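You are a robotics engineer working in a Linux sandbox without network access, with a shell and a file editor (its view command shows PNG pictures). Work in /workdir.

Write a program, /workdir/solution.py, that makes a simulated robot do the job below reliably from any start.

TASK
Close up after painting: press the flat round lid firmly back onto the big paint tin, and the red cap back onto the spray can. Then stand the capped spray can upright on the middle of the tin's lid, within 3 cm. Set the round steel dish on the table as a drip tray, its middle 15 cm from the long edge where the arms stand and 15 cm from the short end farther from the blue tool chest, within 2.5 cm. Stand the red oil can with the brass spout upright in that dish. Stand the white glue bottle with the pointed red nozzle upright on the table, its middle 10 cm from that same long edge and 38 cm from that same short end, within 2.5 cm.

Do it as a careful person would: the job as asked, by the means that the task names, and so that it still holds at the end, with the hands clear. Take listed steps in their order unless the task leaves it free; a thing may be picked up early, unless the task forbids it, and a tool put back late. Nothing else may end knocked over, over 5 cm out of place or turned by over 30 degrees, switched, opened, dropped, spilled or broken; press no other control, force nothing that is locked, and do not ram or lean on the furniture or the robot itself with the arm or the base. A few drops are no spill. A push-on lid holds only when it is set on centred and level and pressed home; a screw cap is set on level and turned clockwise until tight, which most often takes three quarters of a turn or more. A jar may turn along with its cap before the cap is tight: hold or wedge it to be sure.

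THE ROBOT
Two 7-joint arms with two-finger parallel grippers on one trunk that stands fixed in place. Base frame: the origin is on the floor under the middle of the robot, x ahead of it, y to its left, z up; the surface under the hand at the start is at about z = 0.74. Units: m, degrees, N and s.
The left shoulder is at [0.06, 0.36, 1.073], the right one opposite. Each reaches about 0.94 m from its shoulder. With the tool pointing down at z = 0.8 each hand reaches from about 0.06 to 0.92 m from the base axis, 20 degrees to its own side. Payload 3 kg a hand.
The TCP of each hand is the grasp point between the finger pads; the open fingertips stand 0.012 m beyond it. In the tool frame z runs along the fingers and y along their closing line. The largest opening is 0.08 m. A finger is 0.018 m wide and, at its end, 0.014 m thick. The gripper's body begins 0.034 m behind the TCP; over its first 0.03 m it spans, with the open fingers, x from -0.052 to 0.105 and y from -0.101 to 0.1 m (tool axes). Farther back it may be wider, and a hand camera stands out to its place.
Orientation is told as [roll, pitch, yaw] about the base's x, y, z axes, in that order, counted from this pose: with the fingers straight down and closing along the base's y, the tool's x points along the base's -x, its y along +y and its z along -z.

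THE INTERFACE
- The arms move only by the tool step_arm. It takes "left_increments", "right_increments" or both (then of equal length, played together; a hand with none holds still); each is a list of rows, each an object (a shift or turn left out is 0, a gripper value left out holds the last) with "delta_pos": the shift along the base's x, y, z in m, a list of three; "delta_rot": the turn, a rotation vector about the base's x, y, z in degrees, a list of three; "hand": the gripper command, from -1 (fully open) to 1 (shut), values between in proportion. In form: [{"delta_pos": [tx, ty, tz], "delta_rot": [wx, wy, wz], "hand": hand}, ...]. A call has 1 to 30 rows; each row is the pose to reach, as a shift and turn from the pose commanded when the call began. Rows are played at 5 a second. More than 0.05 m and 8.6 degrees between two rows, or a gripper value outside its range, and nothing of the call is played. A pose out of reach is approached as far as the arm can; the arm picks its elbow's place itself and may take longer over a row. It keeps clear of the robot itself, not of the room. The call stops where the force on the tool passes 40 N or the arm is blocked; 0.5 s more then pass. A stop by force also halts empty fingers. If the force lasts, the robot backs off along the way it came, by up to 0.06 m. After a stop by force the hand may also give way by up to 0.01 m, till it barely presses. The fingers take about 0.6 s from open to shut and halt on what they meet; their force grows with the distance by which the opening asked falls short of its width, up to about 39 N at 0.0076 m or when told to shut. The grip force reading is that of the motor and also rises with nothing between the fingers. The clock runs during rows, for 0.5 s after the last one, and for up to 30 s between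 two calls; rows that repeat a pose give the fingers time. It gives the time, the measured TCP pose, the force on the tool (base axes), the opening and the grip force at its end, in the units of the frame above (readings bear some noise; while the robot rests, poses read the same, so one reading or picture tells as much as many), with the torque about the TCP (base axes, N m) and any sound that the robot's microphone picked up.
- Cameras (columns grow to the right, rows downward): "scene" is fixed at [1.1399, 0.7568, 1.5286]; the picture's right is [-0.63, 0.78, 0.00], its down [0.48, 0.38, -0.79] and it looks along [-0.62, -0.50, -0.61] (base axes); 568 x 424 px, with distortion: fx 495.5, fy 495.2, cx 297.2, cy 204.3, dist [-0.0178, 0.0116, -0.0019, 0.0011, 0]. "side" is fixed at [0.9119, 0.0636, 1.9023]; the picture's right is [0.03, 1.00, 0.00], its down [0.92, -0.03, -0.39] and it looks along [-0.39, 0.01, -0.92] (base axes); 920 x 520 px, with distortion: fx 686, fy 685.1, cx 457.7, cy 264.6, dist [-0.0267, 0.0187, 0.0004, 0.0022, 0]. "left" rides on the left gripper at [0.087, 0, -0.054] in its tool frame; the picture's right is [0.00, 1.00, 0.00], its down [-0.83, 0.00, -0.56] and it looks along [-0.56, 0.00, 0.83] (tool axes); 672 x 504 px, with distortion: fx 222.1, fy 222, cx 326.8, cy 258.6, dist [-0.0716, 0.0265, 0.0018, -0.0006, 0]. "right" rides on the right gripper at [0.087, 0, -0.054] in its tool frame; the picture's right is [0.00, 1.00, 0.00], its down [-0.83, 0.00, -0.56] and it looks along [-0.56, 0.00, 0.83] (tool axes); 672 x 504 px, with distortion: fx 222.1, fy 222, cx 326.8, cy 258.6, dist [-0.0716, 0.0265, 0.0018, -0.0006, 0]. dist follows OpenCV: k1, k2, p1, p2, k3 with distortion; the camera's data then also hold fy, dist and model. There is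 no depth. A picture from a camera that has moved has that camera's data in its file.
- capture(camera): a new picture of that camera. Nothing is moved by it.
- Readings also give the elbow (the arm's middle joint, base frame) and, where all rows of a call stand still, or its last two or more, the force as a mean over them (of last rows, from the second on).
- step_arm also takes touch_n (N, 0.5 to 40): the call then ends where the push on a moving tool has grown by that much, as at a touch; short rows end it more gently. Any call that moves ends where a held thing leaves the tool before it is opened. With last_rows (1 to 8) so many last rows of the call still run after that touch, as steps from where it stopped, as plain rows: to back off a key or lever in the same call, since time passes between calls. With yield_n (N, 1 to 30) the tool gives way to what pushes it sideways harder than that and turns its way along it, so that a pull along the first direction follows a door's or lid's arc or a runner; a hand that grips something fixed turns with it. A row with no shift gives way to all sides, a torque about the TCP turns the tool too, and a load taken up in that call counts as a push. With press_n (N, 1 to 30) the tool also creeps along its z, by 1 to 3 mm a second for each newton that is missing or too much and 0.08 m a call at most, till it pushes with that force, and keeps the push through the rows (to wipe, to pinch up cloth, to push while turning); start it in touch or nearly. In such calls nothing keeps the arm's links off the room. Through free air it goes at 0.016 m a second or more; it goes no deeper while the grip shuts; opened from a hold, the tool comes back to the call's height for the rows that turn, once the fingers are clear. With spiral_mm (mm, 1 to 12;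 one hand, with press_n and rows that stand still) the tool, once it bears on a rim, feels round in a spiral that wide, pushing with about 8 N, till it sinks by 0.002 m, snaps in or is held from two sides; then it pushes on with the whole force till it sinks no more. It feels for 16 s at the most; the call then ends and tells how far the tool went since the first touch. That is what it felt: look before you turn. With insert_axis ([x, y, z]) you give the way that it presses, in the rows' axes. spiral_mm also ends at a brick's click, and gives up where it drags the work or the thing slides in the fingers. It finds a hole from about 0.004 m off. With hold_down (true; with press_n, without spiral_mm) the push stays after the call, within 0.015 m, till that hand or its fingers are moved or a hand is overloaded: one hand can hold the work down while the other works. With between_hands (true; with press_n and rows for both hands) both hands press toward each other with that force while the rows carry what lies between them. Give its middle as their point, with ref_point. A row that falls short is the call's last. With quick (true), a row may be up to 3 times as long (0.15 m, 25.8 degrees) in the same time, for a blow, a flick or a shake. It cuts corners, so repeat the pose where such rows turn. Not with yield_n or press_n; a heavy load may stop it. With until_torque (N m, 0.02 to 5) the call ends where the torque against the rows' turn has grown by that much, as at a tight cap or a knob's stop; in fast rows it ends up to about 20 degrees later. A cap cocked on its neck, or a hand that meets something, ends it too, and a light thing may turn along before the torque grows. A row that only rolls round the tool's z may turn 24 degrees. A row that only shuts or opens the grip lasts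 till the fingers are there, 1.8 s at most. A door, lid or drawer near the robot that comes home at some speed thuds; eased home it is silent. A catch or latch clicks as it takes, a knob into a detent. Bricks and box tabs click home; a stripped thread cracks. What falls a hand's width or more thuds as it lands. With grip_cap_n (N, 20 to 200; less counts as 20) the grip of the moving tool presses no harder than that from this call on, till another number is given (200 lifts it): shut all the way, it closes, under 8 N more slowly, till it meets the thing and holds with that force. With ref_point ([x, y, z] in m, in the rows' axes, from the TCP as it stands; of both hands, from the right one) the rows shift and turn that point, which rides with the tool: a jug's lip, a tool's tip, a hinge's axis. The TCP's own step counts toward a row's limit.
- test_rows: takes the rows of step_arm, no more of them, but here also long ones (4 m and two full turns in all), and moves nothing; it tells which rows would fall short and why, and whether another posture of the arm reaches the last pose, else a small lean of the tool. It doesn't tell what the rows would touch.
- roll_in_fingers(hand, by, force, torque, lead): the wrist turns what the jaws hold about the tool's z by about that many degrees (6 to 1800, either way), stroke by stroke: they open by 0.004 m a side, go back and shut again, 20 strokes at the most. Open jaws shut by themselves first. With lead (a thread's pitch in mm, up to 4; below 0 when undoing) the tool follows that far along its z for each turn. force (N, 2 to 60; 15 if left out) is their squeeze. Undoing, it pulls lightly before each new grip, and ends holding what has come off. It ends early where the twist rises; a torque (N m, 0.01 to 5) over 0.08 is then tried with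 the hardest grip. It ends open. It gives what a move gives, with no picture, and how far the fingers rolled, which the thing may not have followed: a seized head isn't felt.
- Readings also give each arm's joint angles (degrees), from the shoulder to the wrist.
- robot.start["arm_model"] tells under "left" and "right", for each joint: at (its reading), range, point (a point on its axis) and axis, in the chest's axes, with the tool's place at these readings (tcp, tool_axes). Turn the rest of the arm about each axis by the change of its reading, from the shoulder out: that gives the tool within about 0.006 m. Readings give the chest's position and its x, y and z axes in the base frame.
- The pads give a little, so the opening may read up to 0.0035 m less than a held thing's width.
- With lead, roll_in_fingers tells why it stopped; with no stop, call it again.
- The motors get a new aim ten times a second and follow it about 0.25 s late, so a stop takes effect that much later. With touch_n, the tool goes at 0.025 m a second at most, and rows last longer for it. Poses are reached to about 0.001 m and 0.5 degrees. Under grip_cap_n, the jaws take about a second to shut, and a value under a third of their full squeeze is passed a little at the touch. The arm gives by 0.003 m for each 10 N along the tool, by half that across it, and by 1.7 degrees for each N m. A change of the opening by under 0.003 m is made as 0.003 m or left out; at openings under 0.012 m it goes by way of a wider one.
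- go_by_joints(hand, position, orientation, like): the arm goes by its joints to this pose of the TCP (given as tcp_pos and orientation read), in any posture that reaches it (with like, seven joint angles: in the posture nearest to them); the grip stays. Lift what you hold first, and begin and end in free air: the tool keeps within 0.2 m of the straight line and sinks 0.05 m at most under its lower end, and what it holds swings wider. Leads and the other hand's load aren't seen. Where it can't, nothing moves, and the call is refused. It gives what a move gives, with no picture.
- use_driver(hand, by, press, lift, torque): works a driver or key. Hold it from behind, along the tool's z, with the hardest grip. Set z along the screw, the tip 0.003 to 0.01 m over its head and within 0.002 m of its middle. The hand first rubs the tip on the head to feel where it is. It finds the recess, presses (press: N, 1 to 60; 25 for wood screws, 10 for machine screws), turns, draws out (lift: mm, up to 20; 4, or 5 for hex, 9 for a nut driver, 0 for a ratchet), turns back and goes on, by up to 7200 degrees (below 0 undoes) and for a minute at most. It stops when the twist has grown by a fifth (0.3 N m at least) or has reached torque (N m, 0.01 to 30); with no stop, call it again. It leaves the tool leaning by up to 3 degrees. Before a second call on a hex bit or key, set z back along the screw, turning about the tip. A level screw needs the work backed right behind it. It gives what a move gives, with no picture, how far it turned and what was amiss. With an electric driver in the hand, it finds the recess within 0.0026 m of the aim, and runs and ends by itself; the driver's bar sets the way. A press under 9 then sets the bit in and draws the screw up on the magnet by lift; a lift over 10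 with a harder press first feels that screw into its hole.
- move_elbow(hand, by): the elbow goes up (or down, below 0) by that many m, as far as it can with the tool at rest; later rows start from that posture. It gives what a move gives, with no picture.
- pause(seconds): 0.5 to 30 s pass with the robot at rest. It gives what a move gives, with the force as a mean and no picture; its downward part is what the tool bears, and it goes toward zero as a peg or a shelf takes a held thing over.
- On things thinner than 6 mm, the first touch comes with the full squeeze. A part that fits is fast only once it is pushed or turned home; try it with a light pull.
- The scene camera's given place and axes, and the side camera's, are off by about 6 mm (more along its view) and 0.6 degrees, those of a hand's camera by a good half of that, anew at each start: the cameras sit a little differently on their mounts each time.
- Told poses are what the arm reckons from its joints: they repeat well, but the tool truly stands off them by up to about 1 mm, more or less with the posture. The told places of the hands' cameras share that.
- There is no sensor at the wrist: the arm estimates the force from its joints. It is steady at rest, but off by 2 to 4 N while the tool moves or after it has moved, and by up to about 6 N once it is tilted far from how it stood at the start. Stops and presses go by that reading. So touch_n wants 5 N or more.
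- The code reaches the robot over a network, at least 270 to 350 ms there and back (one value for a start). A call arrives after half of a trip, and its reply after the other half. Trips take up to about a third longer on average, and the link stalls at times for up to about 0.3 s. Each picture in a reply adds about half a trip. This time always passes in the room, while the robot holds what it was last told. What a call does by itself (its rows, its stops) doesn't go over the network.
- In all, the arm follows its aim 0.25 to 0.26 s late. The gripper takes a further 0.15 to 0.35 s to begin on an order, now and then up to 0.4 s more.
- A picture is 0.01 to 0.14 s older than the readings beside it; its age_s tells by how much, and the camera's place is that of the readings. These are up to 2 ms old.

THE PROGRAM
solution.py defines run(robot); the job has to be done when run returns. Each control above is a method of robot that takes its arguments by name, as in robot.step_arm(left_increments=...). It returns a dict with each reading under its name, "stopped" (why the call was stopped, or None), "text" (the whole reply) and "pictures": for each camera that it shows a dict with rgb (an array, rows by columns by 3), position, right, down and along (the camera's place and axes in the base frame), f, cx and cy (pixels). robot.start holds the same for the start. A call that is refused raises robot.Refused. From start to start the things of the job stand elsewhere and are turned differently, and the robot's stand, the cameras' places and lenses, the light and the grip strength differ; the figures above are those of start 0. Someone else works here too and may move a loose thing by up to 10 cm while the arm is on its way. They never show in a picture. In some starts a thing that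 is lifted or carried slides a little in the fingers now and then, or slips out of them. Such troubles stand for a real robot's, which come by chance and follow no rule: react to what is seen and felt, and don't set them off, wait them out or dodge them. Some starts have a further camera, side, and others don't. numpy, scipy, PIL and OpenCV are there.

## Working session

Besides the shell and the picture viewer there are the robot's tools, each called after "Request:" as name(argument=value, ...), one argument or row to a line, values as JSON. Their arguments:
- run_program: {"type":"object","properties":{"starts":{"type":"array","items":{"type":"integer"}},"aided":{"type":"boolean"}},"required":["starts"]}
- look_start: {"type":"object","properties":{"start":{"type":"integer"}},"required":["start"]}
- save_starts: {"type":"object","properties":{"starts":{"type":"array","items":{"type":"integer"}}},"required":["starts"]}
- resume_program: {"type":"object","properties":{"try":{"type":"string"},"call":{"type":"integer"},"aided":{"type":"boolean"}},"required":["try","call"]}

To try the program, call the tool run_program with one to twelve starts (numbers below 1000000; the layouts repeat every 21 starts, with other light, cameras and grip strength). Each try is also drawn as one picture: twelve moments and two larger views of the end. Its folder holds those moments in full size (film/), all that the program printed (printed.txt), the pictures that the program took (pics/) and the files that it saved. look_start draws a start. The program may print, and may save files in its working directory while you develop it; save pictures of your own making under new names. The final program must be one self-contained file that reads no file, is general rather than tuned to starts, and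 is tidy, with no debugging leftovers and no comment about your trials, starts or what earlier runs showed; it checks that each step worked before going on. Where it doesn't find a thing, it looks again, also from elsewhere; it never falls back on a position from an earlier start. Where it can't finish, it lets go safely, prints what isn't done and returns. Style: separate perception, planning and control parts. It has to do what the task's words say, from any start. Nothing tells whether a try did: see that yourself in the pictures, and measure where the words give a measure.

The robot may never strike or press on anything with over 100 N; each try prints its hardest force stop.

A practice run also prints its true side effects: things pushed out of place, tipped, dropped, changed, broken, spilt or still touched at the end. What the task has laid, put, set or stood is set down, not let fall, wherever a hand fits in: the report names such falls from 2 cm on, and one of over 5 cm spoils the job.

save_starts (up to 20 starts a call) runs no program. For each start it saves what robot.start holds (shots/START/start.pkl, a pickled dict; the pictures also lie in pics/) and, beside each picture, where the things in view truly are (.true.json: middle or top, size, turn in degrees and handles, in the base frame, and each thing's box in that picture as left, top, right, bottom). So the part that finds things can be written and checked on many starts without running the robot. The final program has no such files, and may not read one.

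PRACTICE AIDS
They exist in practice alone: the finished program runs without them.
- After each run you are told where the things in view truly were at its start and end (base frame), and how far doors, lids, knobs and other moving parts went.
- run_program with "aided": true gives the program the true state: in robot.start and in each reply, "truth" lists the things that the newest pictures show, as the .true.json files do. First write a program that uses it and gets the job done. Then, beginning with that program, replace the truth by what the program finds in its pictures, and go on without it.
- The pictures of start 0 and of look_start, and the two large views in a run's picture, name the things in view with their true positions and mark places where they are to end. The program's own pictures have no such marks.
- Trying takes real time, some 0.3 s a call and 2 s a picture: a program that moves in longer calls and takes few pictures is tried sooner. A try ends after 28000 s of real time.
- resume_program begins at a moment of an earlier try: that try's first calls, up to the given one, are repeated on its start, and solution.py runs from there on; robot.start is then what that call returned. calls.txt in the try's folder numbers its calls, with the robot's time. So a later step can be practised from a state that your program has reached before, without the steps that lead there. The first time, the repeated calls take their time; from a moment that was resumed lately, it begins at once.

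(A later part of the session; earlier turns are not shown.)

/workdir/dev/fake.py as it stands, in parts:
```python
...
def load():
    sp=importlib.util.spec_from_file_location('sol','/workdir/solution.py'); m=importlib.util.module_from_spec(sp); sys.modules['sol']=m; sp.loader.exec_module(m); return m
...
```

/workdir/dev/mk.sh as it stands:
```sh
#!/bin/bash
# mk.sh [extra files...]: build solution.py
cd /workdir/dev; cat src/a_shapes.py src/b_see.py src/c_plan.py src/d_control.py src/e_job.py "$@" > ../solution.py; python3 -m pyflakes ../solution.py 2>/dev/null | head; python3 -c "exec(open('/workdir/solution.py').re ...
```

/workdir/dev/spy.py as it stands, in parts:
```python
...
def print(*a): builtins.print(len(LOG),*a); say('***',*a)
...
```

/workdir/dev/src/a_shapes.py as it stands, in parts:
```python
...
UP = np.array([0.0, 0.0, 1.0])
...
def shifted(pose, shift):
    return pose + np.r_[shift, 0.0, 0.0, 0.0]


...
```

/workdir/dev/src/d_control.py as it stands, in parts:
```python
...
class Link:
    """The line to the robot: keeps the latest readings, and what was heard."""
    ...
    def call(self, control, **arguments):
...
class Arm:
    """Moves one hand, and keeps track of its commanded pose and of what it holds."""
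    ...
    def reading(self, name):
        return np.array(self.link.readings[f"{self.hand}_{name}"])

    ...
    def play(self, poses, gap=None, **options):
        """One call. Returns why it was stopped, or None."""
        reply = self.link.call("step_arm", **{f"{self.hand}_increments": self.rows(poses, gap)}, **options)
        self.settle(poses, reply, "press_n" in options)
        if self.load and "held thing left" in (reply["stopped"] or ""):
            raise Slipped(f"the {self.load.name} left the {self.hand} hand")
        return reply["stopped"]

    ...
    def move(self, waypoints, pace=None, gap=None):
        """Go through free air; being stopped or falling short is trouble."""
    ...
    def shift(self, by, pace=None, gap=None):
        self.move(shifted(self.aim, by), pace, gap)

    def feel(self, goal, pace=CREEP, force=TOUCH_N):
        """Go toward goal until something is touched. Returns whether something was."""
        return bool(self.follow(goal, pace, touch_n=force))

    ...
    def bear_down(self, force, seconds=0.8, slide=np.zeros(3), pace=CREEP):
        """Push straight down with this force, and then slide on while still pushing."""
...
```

```bash
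cd /workdir/dev; cat > lidlog.py <<'E'
import pickle,sys,numpy as np
for run in sys.argv[1:]:
    L=pickle.load(open(f'/workdir/runs/{run}/log.pkl','rb'))['log']; last=None; print(run); k=0
    for e in L:
        t=e['truth'].get('lid'); r=e['rep']
        if not t or t['centre'][2]<0.89 or t['centre'][2]>0.905 or e['name']=='capture': continue
        h=[l for l in r['text'].splitlines() if l.startswith('heard')]
        cur=(tuple(t['centre']),tuple(t['size']),t['yaw'],t['tilt'])
        if (cur!=last or h) and k<22:
            k+=1; print('  ',e['n'],{k:v for k,v in e['kw'].items() if k in('press_n','touch_n')},np.round(1000*(np.array(t['centre'])-e['truth']['tin']['centre'])),t['size'],t['yaw'],t['tilt'],'tcp',r['left_tcp_pos'][2],'F',r['left_ft_force'],h,{k:v for k,v in t.items() if k not in('name','centre','size','yaw','tilt','box','boxes')})
        last=cur
E
python3 lidlog.py 012_start20 012_start21 012_start18 012_start19 011_start14 011_start7
```

```text
012_start20
   50 {'touch_n': 6.0} [-14.  21.  82.] [0.147, 0.147, 0.004] -113.0 1 tcp 0.8994 F [1.1, 4.4, 2.8] [] {'foot_top_z': [0.897, 0.904]}
   51 {} [-14.  21.  80.] [0.147, 0.147, 0.004] -114.0 6 tcp 0.8995 F [1.0, 4.3, 2.9] [] {'foot_top_z': [0.886, 0.911]}
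   59 {'touch_n': 6.0} [-14.  21.  81.] [0.147, 0.147, 0.004] -113.0 0 tcp 0.9129 F [-0.8, -0.8, 3.6] [] {'foot_top_z': [0.897, 0.9]}
   60 {'press_n': 8} [-1.  2. 79.] [0.147, 0.147, 0.004] -114.0 0 tcp 0.9109 F [0.7, 2.1, 7.1] [] {'foot_top_z': [0.895, 0.898]}
   61 {} [-2.  1. 79.] [0.147, 0.147, 0.004] -114.0 0 tcp 0.9236 F [-0.7, -1.2, -1.1] [] {'foot_top_z': [0.895, 0.898]}
   68 {} [-1.  1. 79.] [0.147, 0.147, 0.004] -114.0 0 tcp 0.9107 F [-2.1, -0.2, 10.7] [] {'foot_top_z': [0.895, 0.898]}
   72 {} [ 0.  0. 81.] [0.147, 0.147, 0.004] -114.0 0 tcp 0.9123 F [-2.1, -2.0, 35.0] ['heard: snap'] {'foot_top_z': [0.897, 0.9]}
   87 {'press_n': 22} [ 0.  0. 81.] [0.147, 0.147, 0.004] -114.0 0 tcp 0.917 F [-5.0, 1.8, 21.8] ['heard: snap'] {'foot_top_z': [0.898, 0.901]}
012_start21
   50 {'touch_n': 6.0} [-14.  21.  82.] [0.147, 0.147, 0.004] -116.0 1 tcp 0.8996 F [2.4, 2.3, -0.8] [] {'foot_top_z': [0.897, 0.904]}
   51 {} [-14.  21.  81.] [0.147, 0.147, 0.004] -116.0 7 tcp 0.8998 F [1.9, 2.4, -1.1] [] {'foot_top_z': [0.885, 0.913]}
   59 {'touch_n': 6.0} [-14.  21.  81.] [0.147, 0.147, 0.004] -116.0 0 tcp 0.9126 F [-1.4, 1.0, 0.8] [] {'foot_top_z': [0.897, 0.901]}
   60 {'press_n': 8} [-1.  1. 79.] [0.147, 0.147, 0.004] -116.0 0 tcp 0.9106 F [-3.6, 2.1, 6.6] [] {'foot_top_z': [0.895, 0.899]}
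   69 {} [ 0.  1. 79.] [0.147, 0.147, 0.004] -116.0 0 tcp 0.9105 F [-5.7, 0.4, 20.9] [] {'foot_top_z': [0.895, 0.899]}
   71 {} [ 0.  0. 81.] [0.147, 0.147, 0.004] -116.0 0 tcp 0.9129 F [-5.1, -1.4, 35.5] ['heard: snap'] {'foot_top_z': [0.897, 0.901]}
   89 {'press_n': 22} [ 0.  0. 81.] [0.147, 0.147, 0.004] -116.0 0 tcp 1.1404 F [-0.5, 0.2, 1.0] ['heard: snap'] {'foot_top_z': [0.898, 0.901]}
012_start18
   50 {'touch_n': 6.0} [-9. 24. 82.] [0.147, 0.147, 0.004] -127.0 1 tcp 0.8996 F [0.3, -1.1, 0.9] [] {'foot_top_z': [0.897, 0.904]}
   51 {} [-9. 24. 81.] [0.147, 0.147, 0.004] -127.0 0 tcp 0.8995 F [0.2, -1.1, 1.1] [] {'foot_top_z': [0.897, 0.901]}
   60 {'press_n': 8} [ 0.  2. 79.] [0.147, 0.147, 0.004] -127.0 0 tcp 0.9122 F [-1.9, 2.9, 6.7] [] {'foot_top_z': [0.895, 0.899]}
   61 {} [ 0.  1. 79.] [0.147, 0.147, 0.004] -127.0 0 tcp 0.9218 F [-1.6, 0.7, -1.4] ['heard: snap'] {'foot_top_z': [0.895, 0.898]}
   84 {'press_n': 22} [ 0.  1. 79.] [0.147, 0.147, 0.004] -127.0 0 tcp 0.9135 F [-2.4, 4.2, 21.4] ['heard: snap'] {'foot_top_z': [0.895, 0.898]}
012_start19
   50 {'touch_n': 6.0} [-13.  23.  83.] [0.147, 0.147, 0.004] -115.0 1 tcp 0.9 F [2.8, 1.5, 0.2] [] {'foot_top_z': [0.898, 0.903]}
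   51 {} [-13.  23.  81.] [0.147, 0.147, 0.004] -116.0 6 tcp 0.9 F [2.8, 1.5, 0.4] [] {'foot_top_z': [0.886, 0.912]}
   59 {'touch_n': 6.0} [-13.  23.  81.] [0.147, 0.147, 0.004] -115.0 0 tcp 0.9148 F [-0.2, 1.4, 2.5] [] {'foot_top_z': [0.897, 0.9]}
   60 {'press_n': 8} [-1.  4. 79.] [0.147, 0.147, 0.004] -115.0 2 tcp 0.9141 F [-1.0, 7.3, 8.3] [] {'foot_top_z': [0.892, 0.902]}
   61 {} [-1.  3. 79.] [0.147, 0.147, 0.004] -115.0 1 tcp 0.9254 F [1.5, 0.9, -0.8] [] {'foot_top_z': [0.893, 0.901]}
   68 {'touch_n': 6.0} [ 0.  3. 79.] [0.147, 0.147, 0.004] -115.0 1 tcp 0.9132 F [2.2, 1.2, 2.1] [] {'foot_top_z': [0.893, 0.901]}
   70 {} [ 0.  3. 79.] [0.147, 0.147, 0.004] -115.0 2 tcp 0.9128 F [-0.8, 0.7, 17.3] [] {'foot_top_z': [0.892, 0.901]}
   75 {} [-1.  3. 79.] [0.147, 0.147, 0.004] -115.0 1 tcp 0.9668 F [1.6, 2.0, -2.4] ['heard: snap'] {'foot_top_z': [0.893, 0.901]}
   89 {'press_n': 22} [-1.  3. 79.] [0.147, 0.147, 0.004] -115.0 1 tcp 0.9135 F [-4.0, 4.1, 21.0] ['heard: snap'] {'foot_top_z': [0.893, 0.901]}
011_start14
   39 {} [-13.  22.  86.] [0.147, 0.147, 0.004] -115.0 1 tcp 0.9027 F [-3.2, -2.6, -1.0] [] {'foot_top_z': [0.9, 0.907]}
   40 {'touch_n': 6.0} [-13.  21.  82.] [0.147, 0.147, 0.004] -115.0 1 tcp 0.8984 F [-2.8, -1.3, -0.2] [] {'foot_top_z': [0.896, 0.904]}
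   41 {} [-13.  21.  81.] [0.147, 0.147, 0.004] -115.0 6 tcp 0.8984 F [-2.9, -1.6, -1.0] [] {'foot_top_z': [0.886, 0.911]}
   47 {'touch_n': 6.0} [-13.  21.  81.] [0.147, 0.147, 0.004] -115.0 0 tcp 0.9128 F [-3.3, -2.0, 1.8] [] {'foot_top_z': [0.897, 0.9]}
   48 {'press_n': 8} [ 1.  1. 79.] [0.147, 0.147, 0.004] -115.0 0 tcp 0.9108 F [-4.2, 3.0, 8.0] [] {'foot_top_z': [0.895, 0.898]}
   49 {} [ 1.  1. 79.] [0.147, 0.147, 0.004] -115.0 0 tcp 0.923 F [-3.2, -1.2, -0.4] ['heard: snap'] {'foot_top_z': [0.895, 0.898]}
   125 {} [ 2.  1. 79.] [0.147, 0.147, 0.004] -115.0 0 tcp 0.9104 F [-6.0, -1.6, 34.7] [] {'foot_top_z': [0.895, 0.898]}
   126 {} [ 1.  1. 79.] [0.147, 0.147, 0.004] -115.0 0 tcp 0.9104 F [-2.6, -2.9, 35.5] [] {'foot_top_z': [0.895, 0.899]}
   133 {} [ 2.  1. 79.] [0.147, 0.147, 0.004] -115.0 0 tcp 0.9106 F [-5.6, -1.6, 11.2] [] {'foot_top_z': [0.895, 0.898]}
   286 {'press_n': 22} [ 1.  1. 79.] [0.147, 0.147, 0.004] -115.0 0 tcp 0.9139 F [-7.2, -0.2, 21.2] ['heard: snap'] {'foot_top_z': [0.895, 0.898]}
011_start7
   41 {'touch_n': 6.0} [-13.  23.  81.] [0.147, 0.147, 0.004] -115.0 0 tcp 0.8992 F [6.1, -3.7, 0.3] [] {'foot_top_z': [0.897, 0.902]}
   49 {'press_n': 8} [ 1.  0. 79.] [0.147, 0.147, 0.004] -115.0 0 tcp 0.9126 F [0.0, 4.0, 8.3] [] {'foot_top_z': [0.895, 0.899]}
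   50 {} [ 1. -1. 79.] [0.147, 0.147, 0.004] -115.0 0 tcp 0.9224 F [1.1, -0.5, -1.4] [] {'foot_top_z': [0.895, 0.898]}
   56 {} [ 2. -1. 79.] [0.147, 0.147, 0.004] -115.0 0 tcp 0.9126 F [-3.3, 1.2, 8.3] [] {'foot_top_z': [0.895, 0.898]}
   59 {} [ 3. -1. 78.] [0.147, 0.147, 0.004] -115.0 1 tcp 0.9119 F [-0.8, 0.6, 26.8] [] {'foot_top_z': [0.893, 0.9]}
   62 {} [ 2. -1. 79.] [0.147, 0.147, 0.004] -115.0 1 tcp 0.9656 F [-1.6, -1.0, -0.3] ['heard: snap'] {'foot_top_z': [0.894, 0.9]}
   76 {'press_n': 22} [ 2. -1. 79.] [0.147, 0.147, 0.004] -115.0 1 tcp 1.1198 F [-0.1, 1.2, -1.3] ['heard: snap'] {'foot_top_z': [0.894, 0.9]}
```

```bash
cd /workdir/dev; cat > x1.py <<'E'

def run(robot):
    np.set_printoptions(precision=4,suppress=True,linewidth=200)
    link=Link(robot); arm=Arm(link,'left')
    def show(tag):
        T={('lid' if t['size'][0]>0.09 else 'cap') if t['name']=='lid' else t['name']:t for t in link.call('capture',camera='left')['truth']}
        l,t=T['lid'],T['paint tin']; print(tag,np.round(1000*(np.array(l['centre'])-t['centre'])),l['yaw'],t['yaw'],l['tilt'],l['foot_top_z'],t['centre'],arm.reading('ft_force'),link.sounds); return np.array(t['centre'])
    c=show('start'); top=np.r_[c[:2],0.923,0,0,0]
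    arm.move(shifted(top,0.03*UP),gap=0.07); arm.move(top); arm.feel(shifted(top,-0.02*UP))
    arm.play(np.array([arm.aim+[0,0,0,0,0,y] for y in [0,0,0,*range(2,32,2)]]),press_n=10,insert_axis=[0,0,-1]); arm.shift(0.05*UP); show('twisted')
    for d in ([0,-0.006,0],[0,0.012,0]):
        arm.move(top); arm.feel(shifted(top,-0.02*UP)); arm.bear_down(10,0.6,np.array(d)); arm.shift(0.05*UP); show('slid')
E
./mk.sh x1.py
```

```text
1711 ../solution.py
```

Request:
resume_program(
  try="012_start18",
  call=70,
  aided=true,
)

```text
start 18: the program ran to its end; ended at 193 s after 20 calls; force stops 0; side effects: none; picture: runs/013_start18/film.png
truly, at the start (base frame, m): paint tin middle [0.829, 0.269, 0.818], turned -164.0 degrees; spray can middle [0.446, 0.008, 0.829], turned 48.0 degrees; lid middle [0.49, 0.29, 0.742], turned -90.0 degrees; steel parts dish middle [0.57, -0.198, 0.761], turned -161.0 degrees; table front strip top [0.51, 0.12, 0.74], turned -90.0 degrees; oil can middle [0.629, 0.018, 0.833], turned -98.0 degrees; parts dish top [0.57, -0.198, 0.754], turned -161.0 degrees; glue bottle middle [0.693, 0.201, 0.827], turned -103.0 degrees; lid middle [0.5, 0.13, 0.766], turned -90.0 degrees; red test probe middle [0.741, -0.188, 0.773], turned 155.0 degrees; wall switch middle [0.737, -0.171, 0.756], turned -98.0 degrees; red test lead middle [0.77, -0.187, 0.765]
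truly, at the end (base frame, m): paint tin middle [0.829, 0.269, 0.818], turned -164.0 degrees; spray can middle [0.446, 0.008, 0.829], turned 48.0 degrees; lid middle [0.829, 0.27, 0.897], turned -127.0 degrees; steel parts dish middle [0.57, -0.198, 0.761], turned -161.0 degrees; table front strip top [0.51, 0.12, 0.74], turned -90.0 degrees; oil can middle [0.629, 0.018, 0.833], turned -98.0 degrees; parts dish top [0.57, -0.198, 0.754], turned -161.0 degrees; glue bottle middle [0.693, 0.201, 0.827], turned -103.0 degrees; multimeter dial middle [0.836, 0.51, 0.779], turned to -60.0 degrees (shut -60.0, open 60.0); 10 A cartridge fuse middle [0.98, 0.42, 0.745], turned -68.0 degrees; 6 mm hex key middle [0.828, 0.05, 0.752], turned -74.0 degrees; 3 mm hex key middle [0.817, 0.041, 0.757], turned -74.0 degrees; 5 mm hex key middle [0.828, 0.041, 0.752], turned -74.0 degrees; 2.5 mm hex key middle [0.817, 0.035, 0.757], turned -74.0 degrees; multimeter middle [0.85, 0.51, 0.757], turned -90.0 degrees; hex key holder middle [0.83, 0.047, 0.749], turned -74.0 degrees
truly, parts that move: multimeter dial turns from -60 (shut) to 60 (open) degrees: -60 at the start, -60 to -60 on the way, -60 at the end
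start [ 0.  1. 79.] -127.0 -164.0 0 [0.895, 0.898] [0.829, 0.269, 0.818] [ 1.4  0.3 -2.1] []
twisted [ 0.  1. 79.] -127.0 -164.0 0 [0.895, 0.898] [0.829, 0.269, 0.818] [ 1.   0.5 -1. ] []
slid [ 0.  1. 79.] -127.0 -164.0 0 [0.895, 0.898] [0.829, 0.269, 0.818] [ 1.2 -1.2 -2.9] []
slid [ 0.  1. 79.] -127.0 -164.0 0 [0.895, 0.898] [0.829, 0.269, 0.818] [-1.1 -1.1 -0.1] []
```

Request:
resume_program(
  try="012_start20",
  call=73,
  aided=true,
)

```text
start 20: the program ran to its end; ended at 190 s after 20 calls; force stops 0; side effects: none; picture: runs/014_start20/film.png
truly, at the start (base frame, m): paint tin middle [0.728, 0.386, 0.818], turned -13.0 degrees; spray can middle [0.653, 0.181, 0.829], turned 18.0 degrees; lid middle [0.54, 0.34, 0.742], turned -90.0 degrees; steel parts dish middle [0.552, -0.326, 0.761], turned -131.0 degrees; table front strip top [0.56, 0.17, 0.74], turned -90.0 degrees; oil can middle [0.62, -0.036, 0.833], turned 167.0 degrees; parts dish top [0.552, -0.326, 0.754], turned -131.0 degrees; glue bottle middle [0.894, 0.266, 0.827], turned -141.0 degrees; lid middle [0.55, 0.18, 0.766], turned -90.0 degrees; red test probe middle [0.791, -0.138, 0.773], turned 155.0 degrees; wall switch middle [0.787, -0.121, 0.756], turned -98.0 degrees; red test lead middle [0.82, -0.137, 0.765]
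truly, at the end (base frame, m): paint tin middle [0.728, 0.386, 0.818], turned -13.0 degrees; spray can middle [0.653, 0.181, 0.829], turned 18.0 degrees; lid middle [0.728, 0.386, 0.899], turned -114.0 degrees; steel parts dish middle [0.552, -0.326, 0.761], turned -131.0 degrees; table front strip top [0.56, 0.17, 0.74], turned -90.0 degrees; oil can middle [0.62, -0.036, 0.833], turned 167.0 degrees; parts dish top [0.552, -0.326, 0.754], turned -131.0 degrees; glue bottle middle [0.894, 0.266, 0.827], turned -141.0 degrees; multimeter dial middle [0.886, 0.56, 0.779], turned to -60.0 degrees (shut -60.0, open 60.0); multimeter middle [0.9, 0.56, 0.757], turned -90.0 degrees; lid middle [0.55, 0.18, 0.766], turned -90.0 degrees; 10 A cartridge fuse middle [1.03, 0.47, 0.745], turned -68.0 degrees; 6 mm hex key middle [0.878, 0.1, 0.752], turned -74.0 degrees; 3 mm hex key middle [0.867, 0.091, 0.757], turned -74.0 degrees; 2.5 mm hex key middle [0.867, 0.085, 0.757], turned -74.0 degrees; 5 mm hex key middle [0.878, 0.091, 0.752], turned -74.0 degrees
truly, parts that move: multimeter dial turns from -60 (shut) to 60 (open) degrees: -60 at the start, -60 to -60 on the way, -60 at the end
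start [ 0.  0. 81.] -114.0 -13.0 0 [0.898, 0.901] [0.728, 0.386, 0.818] [-0.6 -0.5  0.5] []
twisted [ 0.  0. 81.] -114.0 -13.0 0 [0.898, 0.901] [0.728, 0.386, 0.818] [ 0.5 -0.8  1.2] []
slid [ 0.  0. 81.] -114.0 -13.0 0 [0.898, 0.901] [0.728, 0.386, 0.818] [-0.9 -1.6  0.3] []
slid [ 0.  0. 81.] -114.0 -13.0 0 [0.898, 0.901] [0.728, 0.386, 0.818] [ 0.2 -2.3  0.7] []
```

Request:
resume_program(
  try="012_start20",
  call=62,
  aided=true,
)

```text
start 20: the program ran to its end; ended at 174 s after 20 calls; force stops 0; side effects: none; picture: runs/015_start20/film.png
truly, at the start (base frame, m): paint tin middle [0.728, 0.386, 0.818], turned -13.0 degrees; spray can middle [0.653, 0.181, 0.829], turned 18.0 degrees; lid middle [0.54, 0.34, 0.742], turned -90.0 degrees; steel parts dish middle [0.552, -0.326, 0.761], turned -131.0 degrees; table front strip top [0.56, 0.17, 0.74], turned -90.0 degrees; oil can middle [0.62, -0.036, 0.833], turned 167.0 degrees; parts dish top [0.552, -0.326, 0.754], turned -131.0 degrees; glue bottle middle [0.894, 0.266, 0.827], turned -141.0 degrees; lid middle [0.55, 0.18, 0.766], turned -90.0 degrees; red test probe middle [0.791, -0.138, 0.773], turned 155.0 degrees; wall switch middle [0.787, -0.121, 0.756], turned -98.0 degrees; red test lead middle [0.82, -0.137, 0.765]
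truly, at the end (base frame, m): paint tin middle [0.728, 0.386, 0.818], turned -13.0 degrees; spray can middle [0.653, 0.181, 0.829], turned 18.0 degrees; lid middle [0.724, 0.385, 0.897], turned -103.0 degrees; steel parts dish middle [0.552, -0.326, 0.761], turned -131.0 degrees; table front strip top [0.56, 0.17, 0.74], turned -90.0 degrees; oil can middle [0.62, -0.036, 0.833], turned 167.0 degrees; parts dish top [0.552, -0.326, 0.754], turned -131.0 degrees; glue bottle middle [0.894, 0.266, 0.827], turned -141.0 degrees; multimeter dial middle [0.886, 0.56, 0.779], turned to -60.0 degrees (shut -60.0, open 60.0); multimeter middle [0.9, 0.56, 0.757], turned -90.0 degrees; lid middle [0.55, 0.18, 0.766], turned -90.0 degrees; 10 A cartridge fuse middle [1.03, 0.47, 0.745], turned -68.0 degrees; 6 mm hex key middle [0.878, 0.1, 0.752], turned -74.0 degrees; 3 mm hex key middle [0.867, 0.091, 0.757], turned -74.0 degrees; 2.5 mm hex key middle [0.867, 0.085, 0.757], turned -74.0 degrees; 5 mm hex key middle [0.878, 0.091, 0.752], turned -74.0 degrees
truly, parts that move: multimeter dial turns from -60 (shut) to 60 (open) degrees: -60 at the start, -60 to -60 on the way, -60 at the end
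start [-2.  1. 79.] -114.0 -13.0 0 [0.895, 0.898] [0.728, 0.386, 0.818] [-0.9  0.1  1.1] []
twisted [-4. -1. 79.] -103.0 -13.0 0 [0.895, 0.899] [0.728, 0.386, 0.818] [-1.4 -0.4 -0.3] []
slid [-4. -2. 79.] -103.0 -13.0 0 [0.895, 0.898] [0.728, 0.386, 0.818] [-1.5 -1.4 -0.1] []
slid [-4. -1. 79.] -103.0 -13.0 0 [0.895, 0.899] [0.728, 0.386, 0.818] [-0.2  0.9 -0.4] []
```

```bash
cd /workdir/dev && ls -la . src && cat mk.sh && cat ed.py && wc -l src/*.py && cat src/a_shapes.py
```

```text
.:
total 168
drwxr-xr-x 5 agent agent 4096 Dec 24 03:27 .
drwxr-xr-x 7 agent agent 4096 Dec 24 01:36 ..
-rw-r--r-- 1 agent agent 2039 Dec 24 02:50 cs.py
-rw-r--r-- 1 agent agent 1085 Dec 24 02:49 ds.py
-rw-r--r-- 1 agent agent 1657 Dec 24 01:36 e1.py
-rw-r--r-- 1 agent agent 1464 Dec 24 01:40 e2.py
-rw-r--r-- 1 agent agent  700 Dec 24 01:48 e3.py
-rw-r--r-- 1 agent agent 1713 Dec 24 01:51 e4.py
-rw-r--r-- 1 agent agent 1633 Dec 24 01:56 e5.py
-rw-r--r-- 1 agent agent  474 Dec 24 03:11 ed.py
-rw-r--r-- 1 agent agent 2890 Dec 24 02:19 fake.py
-rw-r--r-- 1 agent agent 1926 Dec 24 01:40 kin0.py
-rwxr-xr-x 1 agent agent  198 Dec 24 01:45 last.sh
-rw-r--r-- 1 agent agent  804 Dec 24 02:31 lg.py
-rw-r--r-- 1 agent agent 2740 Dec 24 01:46 lib0.py
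-rw-r--r-- 1 agent agent  841 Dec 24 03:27 lidlog.py
-rwxr-xr-x 1 agent agent  305 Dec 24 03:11 mk.sh
-rwxr-xr-x 1 agent agent  138 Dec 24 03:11 mk_aided.sh
-rw-r--r-- 1 agent agent  758 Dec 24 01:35 mont.py
-rw-r--r-- 1 agent agent  725 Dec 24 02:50 moved.py
-rw-r--r-- 1 agent agent 2099 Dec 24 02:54 prof.py
-rw-r--r-- 1 agent agent 1947 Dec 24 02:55 prof2.py
-rw-r--r-- 1 agent agent 3779 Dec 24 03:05 pv.py
-rw-r--r-- 1 agent agent  154 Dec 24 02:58 s0.py
-rw-r--r-- 1 agent agent  692 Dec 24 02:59 s1.py
-rw-r--r-- 1 agent agent  800 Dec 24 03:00 s2.py
-rw-r--r-- 1 agent agent 1552 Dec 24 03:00 s3.py
-rw-r--r-- 1 agent agent  762 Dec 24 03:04 s4.py
-rw-r--r-- 1 agent agent 2044 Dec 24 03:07 s5.py
-rw-r--r-- 1 agent agent  660 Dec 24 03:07 s6.py
-rw-r--r-- 1 agent agent  952 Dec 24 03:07 s7.py
-rw-r--r-- 1 agent agent  720 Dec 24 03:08 s8.py
-rw-r--r-- 1 agent agent  681 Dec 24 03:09 s9.py
-rw-r--r-- 1 agent agent    0 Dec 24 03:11 say.txt
-rw-r--r-- 1 agent agent 3298 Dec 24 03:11 spy.py
drwxr-xr-x 2 agent agent 4096 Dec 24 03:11 src
drwxr-xr-x 2 agent agent 4096 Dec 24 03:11 src_aided
-rw-r--r-- 1 agent agent 1494 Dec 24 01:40 t1.py
-rw-r--r-- 1 agent agent 1806 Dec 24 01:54 t2.py
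-rw-r--r-- 1 agent agent  381 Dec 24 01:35 truth.py
drwxr-xr-x 2 agent agent 4096 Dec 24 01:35 v
-rw-r--r-- 1 agent agent  318 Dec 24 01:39 vw.py
-rw-r--r-- 1 agent agent  963 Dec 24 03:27 x1.py

src:
total 100
drwxr-xr-x 2 agent agent  4096 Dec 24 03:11 .
drwxr-xr-x 5 agent agent  4096 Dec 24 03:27 ..
-rw-r--r-- 1 agent agent  6345 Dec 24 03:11 a_shapes.py
-rw-r--r-- 1 agent agent 30350 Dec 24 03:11 b_see.py
-rw-r--r-- 1 agent agent 22321 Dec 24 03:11 c_plan.py
-rw-r--r-- 1 agent agent  7826 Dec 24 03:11 d_control.py
-rw-r--r-- 1 agent agent 17991 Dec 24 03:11 e_job.py
#!/bin/bash
# mk.sh [extra files...]: build solution.py
cd /workdir/dev; cat src/a_shapes.py src/b_see.py src/c_plan.py src/d_control.py src/e_job.py "$@" > ../solution.py; python3 -m pyflakes ../solution.py 2>/dev/null | head; python3 -c "exec(open('/workdir/solution.py').read())"; wc -l ../solution.py
class F:
    def __init__(s,n):
        import glob; s.p=glob.glob(f'/workdir/dev/src/{n}_*.py')[0]; s.s=open(s.p).read()
    def __enter__(s): return s
    def __exit__(s,t,*a):
        if t is None: open(s.p,'w').write(s.s)
    def sub(s,a,b,many=False):
        assert a in s.s,a
        assert many or s.s.count(a)==1,('twice',a)
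        s.s=s.s.replace(a,b)
    def cut(s,a,b,new):
        i=s.s.index(a); j=s.s.index(b,i+1) if b else len(s.s); s.s=s.s[:i]+new+s.s[j:]
  179 src/a_shapes.py
  542 src/b_see.py
  405 src/c_plan.py
  176 src/d_control.py
  397 src/e_job.py
 1699 total
"""Close up after painting.

The file has five parts: the shapes of the things, perception, planning, control, and the job
that ties them together. Lengths are in metres and angles in degrees, in the robot's base frame.

A tool pose is six numbers: x, y, z, a lean (rotation vector about x and y) away from pointing
straight down, and a yaw that follows the lean. A thing that is carried with a constant lean
therefore stays upright.
"""
import contextlib
import functools
import itertools
from dataclasses import dataclass, field, replace

import cv2
import numpy as np
from scipy import ndimage
from scipy.optimize import least_squares
from scipy.spatial.transform import Rotation

# ======================================================================================
# Shapes
# ======================================================================================

TABLE_Z = 0.74
UP = np.array([0.0, 0.0, 1.0])
TOOL_DOWN = np.diag([-1.0, 1.0, -1.0])
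HANDS = ("left", "right")
FINGERTIP = 0.012
FULL_GAP = 0.08

TIN_RADIUS, TIN_HEIGHT = 0.074, 0.157
LID_RADIUS, LID_HEIGHT = 0.0735, 0.0035
CAP_RADIUS, CAP_HEIGHT = 0.033, 0.051
CAN_RADIUS, CAN_SHOULDER = 0.033, 0.148
DISH_RADIUS, DISH_HEIGHT, DISH_FLOOR = 0.075, 0.042, 0.014

# Each thing as a stack of drums on its axis: (radius, from height, to height).
DRUMS = {
    "tin": [(TIN_RADIUS, 0.0, TIN_HEIGHT)],
    "lid": [(LID_RADIUS, 0.0, LID_HEIGHT)],
    "closed tin": [(TIN_RADIUS, 0.0, TIN_HEIGHT + LID_HEIGHT)],
    "cap": [(CAP_RADIUS, 0.0, CAP_HEIGHT)],
    "can": [(CAN_RADIUS, 0.0, 0.155), (0.017, 0.155, 0.179)],
    "capped can": [(CAN_RADIUS, 0.0, CAN_SHOULDER + CAP_HEIGHT)],
    "dish": [(DISH_RADIUS, 0.0, DISH_HEIGHT)],
    "oil": [(0.039, 0.0, 0.075), (0.03, 0.075, 0.09), (0.02, 0.09, 0.113)],
    "glue": [(0.033, 0.0, 0.11), (0.024, 0.11, 0.125), (0.0145, 0.125, 0.15), (0.006, 0.15, 0.175)],
}
# The oil can's thin parts, as (distance toward the spout's tip, height).
SPOUT = np.array([(0, 0.13), (0.006, 0.143), (0.019, 0.159), (0.04, 0.174), (0.075, 0.183), (0.115, 0.182)])
HANDLE = np.array([(-0.019, 0.104), (-0.055, 0.1), (-0.063, 0.088), (-0.063, 0.028), (-0.039, 0.016)])
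LEVER = np.array([(0, 0.122), (-0.03, 0.128), (-0.062, 0.115)])
# What the task puts on what: the support, the height of the seat on it, and the seat's radius.
SEATS = {
    "lid": ("tin", TIN_HEIGHT - 0.001, 0.07),
    "cap": ("can", CAN_SHOULDER, 0.01),
    "capped can": ("closed tin", TIN_HEIGHT + LID_HEIGHT, 0.07),
    "oil": ("dish", DISH_FLOOR, 0.03),
}


class Trouble(Exception):
    """A step did not go as planned; the message says what was seen or felt."""


def unit(vector):
    return vector / np.maximum(np.linalg.norm(vector, axis=-1, keepdims=True), 1e-12)


def heading(degrees):
    """The level unit vector at this angle from the base's x."""
    angle = np.radians(degrees)
    return np.stack([np.cos(angle), np.sin(angle), np.zeros_like(angle)], axis=-1)


def bearing(vector):
    return np.degrees(np.arctan2(vector[..., 1], vector[..., 0]))


def level_distance(a, b):
    return np.linalg.norm(a[..., :2] - b[..., :2], axis=-1)


def turned(rotation_vector):
    return Rotation.from_rotvec(rotation_vector, degrees=True).as_matrix()


def tool_axes(pose):
    """The tool's axes, as columns, for one pose or for rows of poses."""
    angles = np.asarray(pose, float)[..., 3:]
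    return turned(angles * UP) @ turned(angles * (1 - UP)) @ TOOL_DOWN


def pose_of(position, axes, near_yaw):
    """The inverse of tool_axes; of the yaws a full turn apart, the one nearest to near_yaw."""
    turn = Rotation.from_matrix(axes @ TOOL_DOWN)
    _, _, z, w = turn.as_quat()
    yaw = near_yaw + (2 * np.degrees(np.arctan2(z, w)) - near_yaw + 180) % 360 - 180
    lean = (Rotation.from_euler("z", -yaw, degrees=True) * turn).as_rotvec(degrees=True)
    return np.r_[position, lean[:2], yaw]


def shifted(pose, shift):
    return pose + np.r_[shift, 0.0, 0.0, 0.0]


def swung(pose, pivot, rotation_vector):
    turn = turned(rotation_vector)
    return pose_of(pivot + turn @ (pose[:3] - pivot), turn @ tool_axes(pose), pose[5])


def at_height(place, z):
    place = np.array(place, float)
    place[..., 2] = z
    return place


def radius_of(name):
    return DRUMS[name][0][0]


@dataclass(frozen=True, eq=False)
class Thing:
    """Where a thing is: the middle of its foot, and its axes (x toward a spout, z along its axis)."""
    name: str
    foot: np.ndarray
    axes: np.ndarray = field(default_factory=lambda: np.eye(3))

    @property
    def axis(self):
        return self.axes[:, 2]

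    @property
    def tilt(self):
        return float(np.degrees(np.arccos(np.clip(self.axes[2, 2], -1, 1))))

    @property
    def righting(self):
        """The rotation vector that stands the thing upright."""
        return unit(np.cross(self.axis, UP)) * self.tilt

    def point(self, ahead, height):
        return self.foot + np.multiply.outer(ahead, self.axes[:, 0]) + np.multiply.outer(height, self.axis)

    def rods(self):
        """The thing as cylinders: (one end, the other end, radius)."""
        rods = [(self.point(0, low), self.point(0, high), radius) for radius, low, high in DRUMS[self.name]]
        if self.name == "oil":
            for line, radius in ((SPOUT, 0.005), (HANDLE, 0.007), (LEVER, 0.007)):
                ends = self.point(*line.T)
                rods += [(a, b, radius) for a, b in zip(ends, ends[1:])]
        return rods

    def relative_to(self, pose):
        """The thing in the frame of a tool at this pose."""
        axes = tool_axes(pose)
        return Thing(self.name, (self.foot - pose[:3]) @ axes, axes.T @ self.axes)

    def carried_to(self, pose):
        """The inverse of relative_to."""
        axes = tool_axes(pose)
        return Thing(self.name, pose[:3] + axes @ self.foot, axes @ self.axes)


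@dataclass(frozen=True, eq=False)
class Table:
    """The corner that the task measures from, and the ways in from the long edge and the short end."""
    corner: np.ndarray
    inward: np.ndarray
    along: np.ndarray

    def place(self, from_edge, from_end):
        return self.corner + np.multiply.outer(from_edge, self.inward) + np.multiply.outer(from_end, self.along)

    def measure(self, points):
        return (points - self.corner) @ self.inward, (points - self.corner) @ self.along
```

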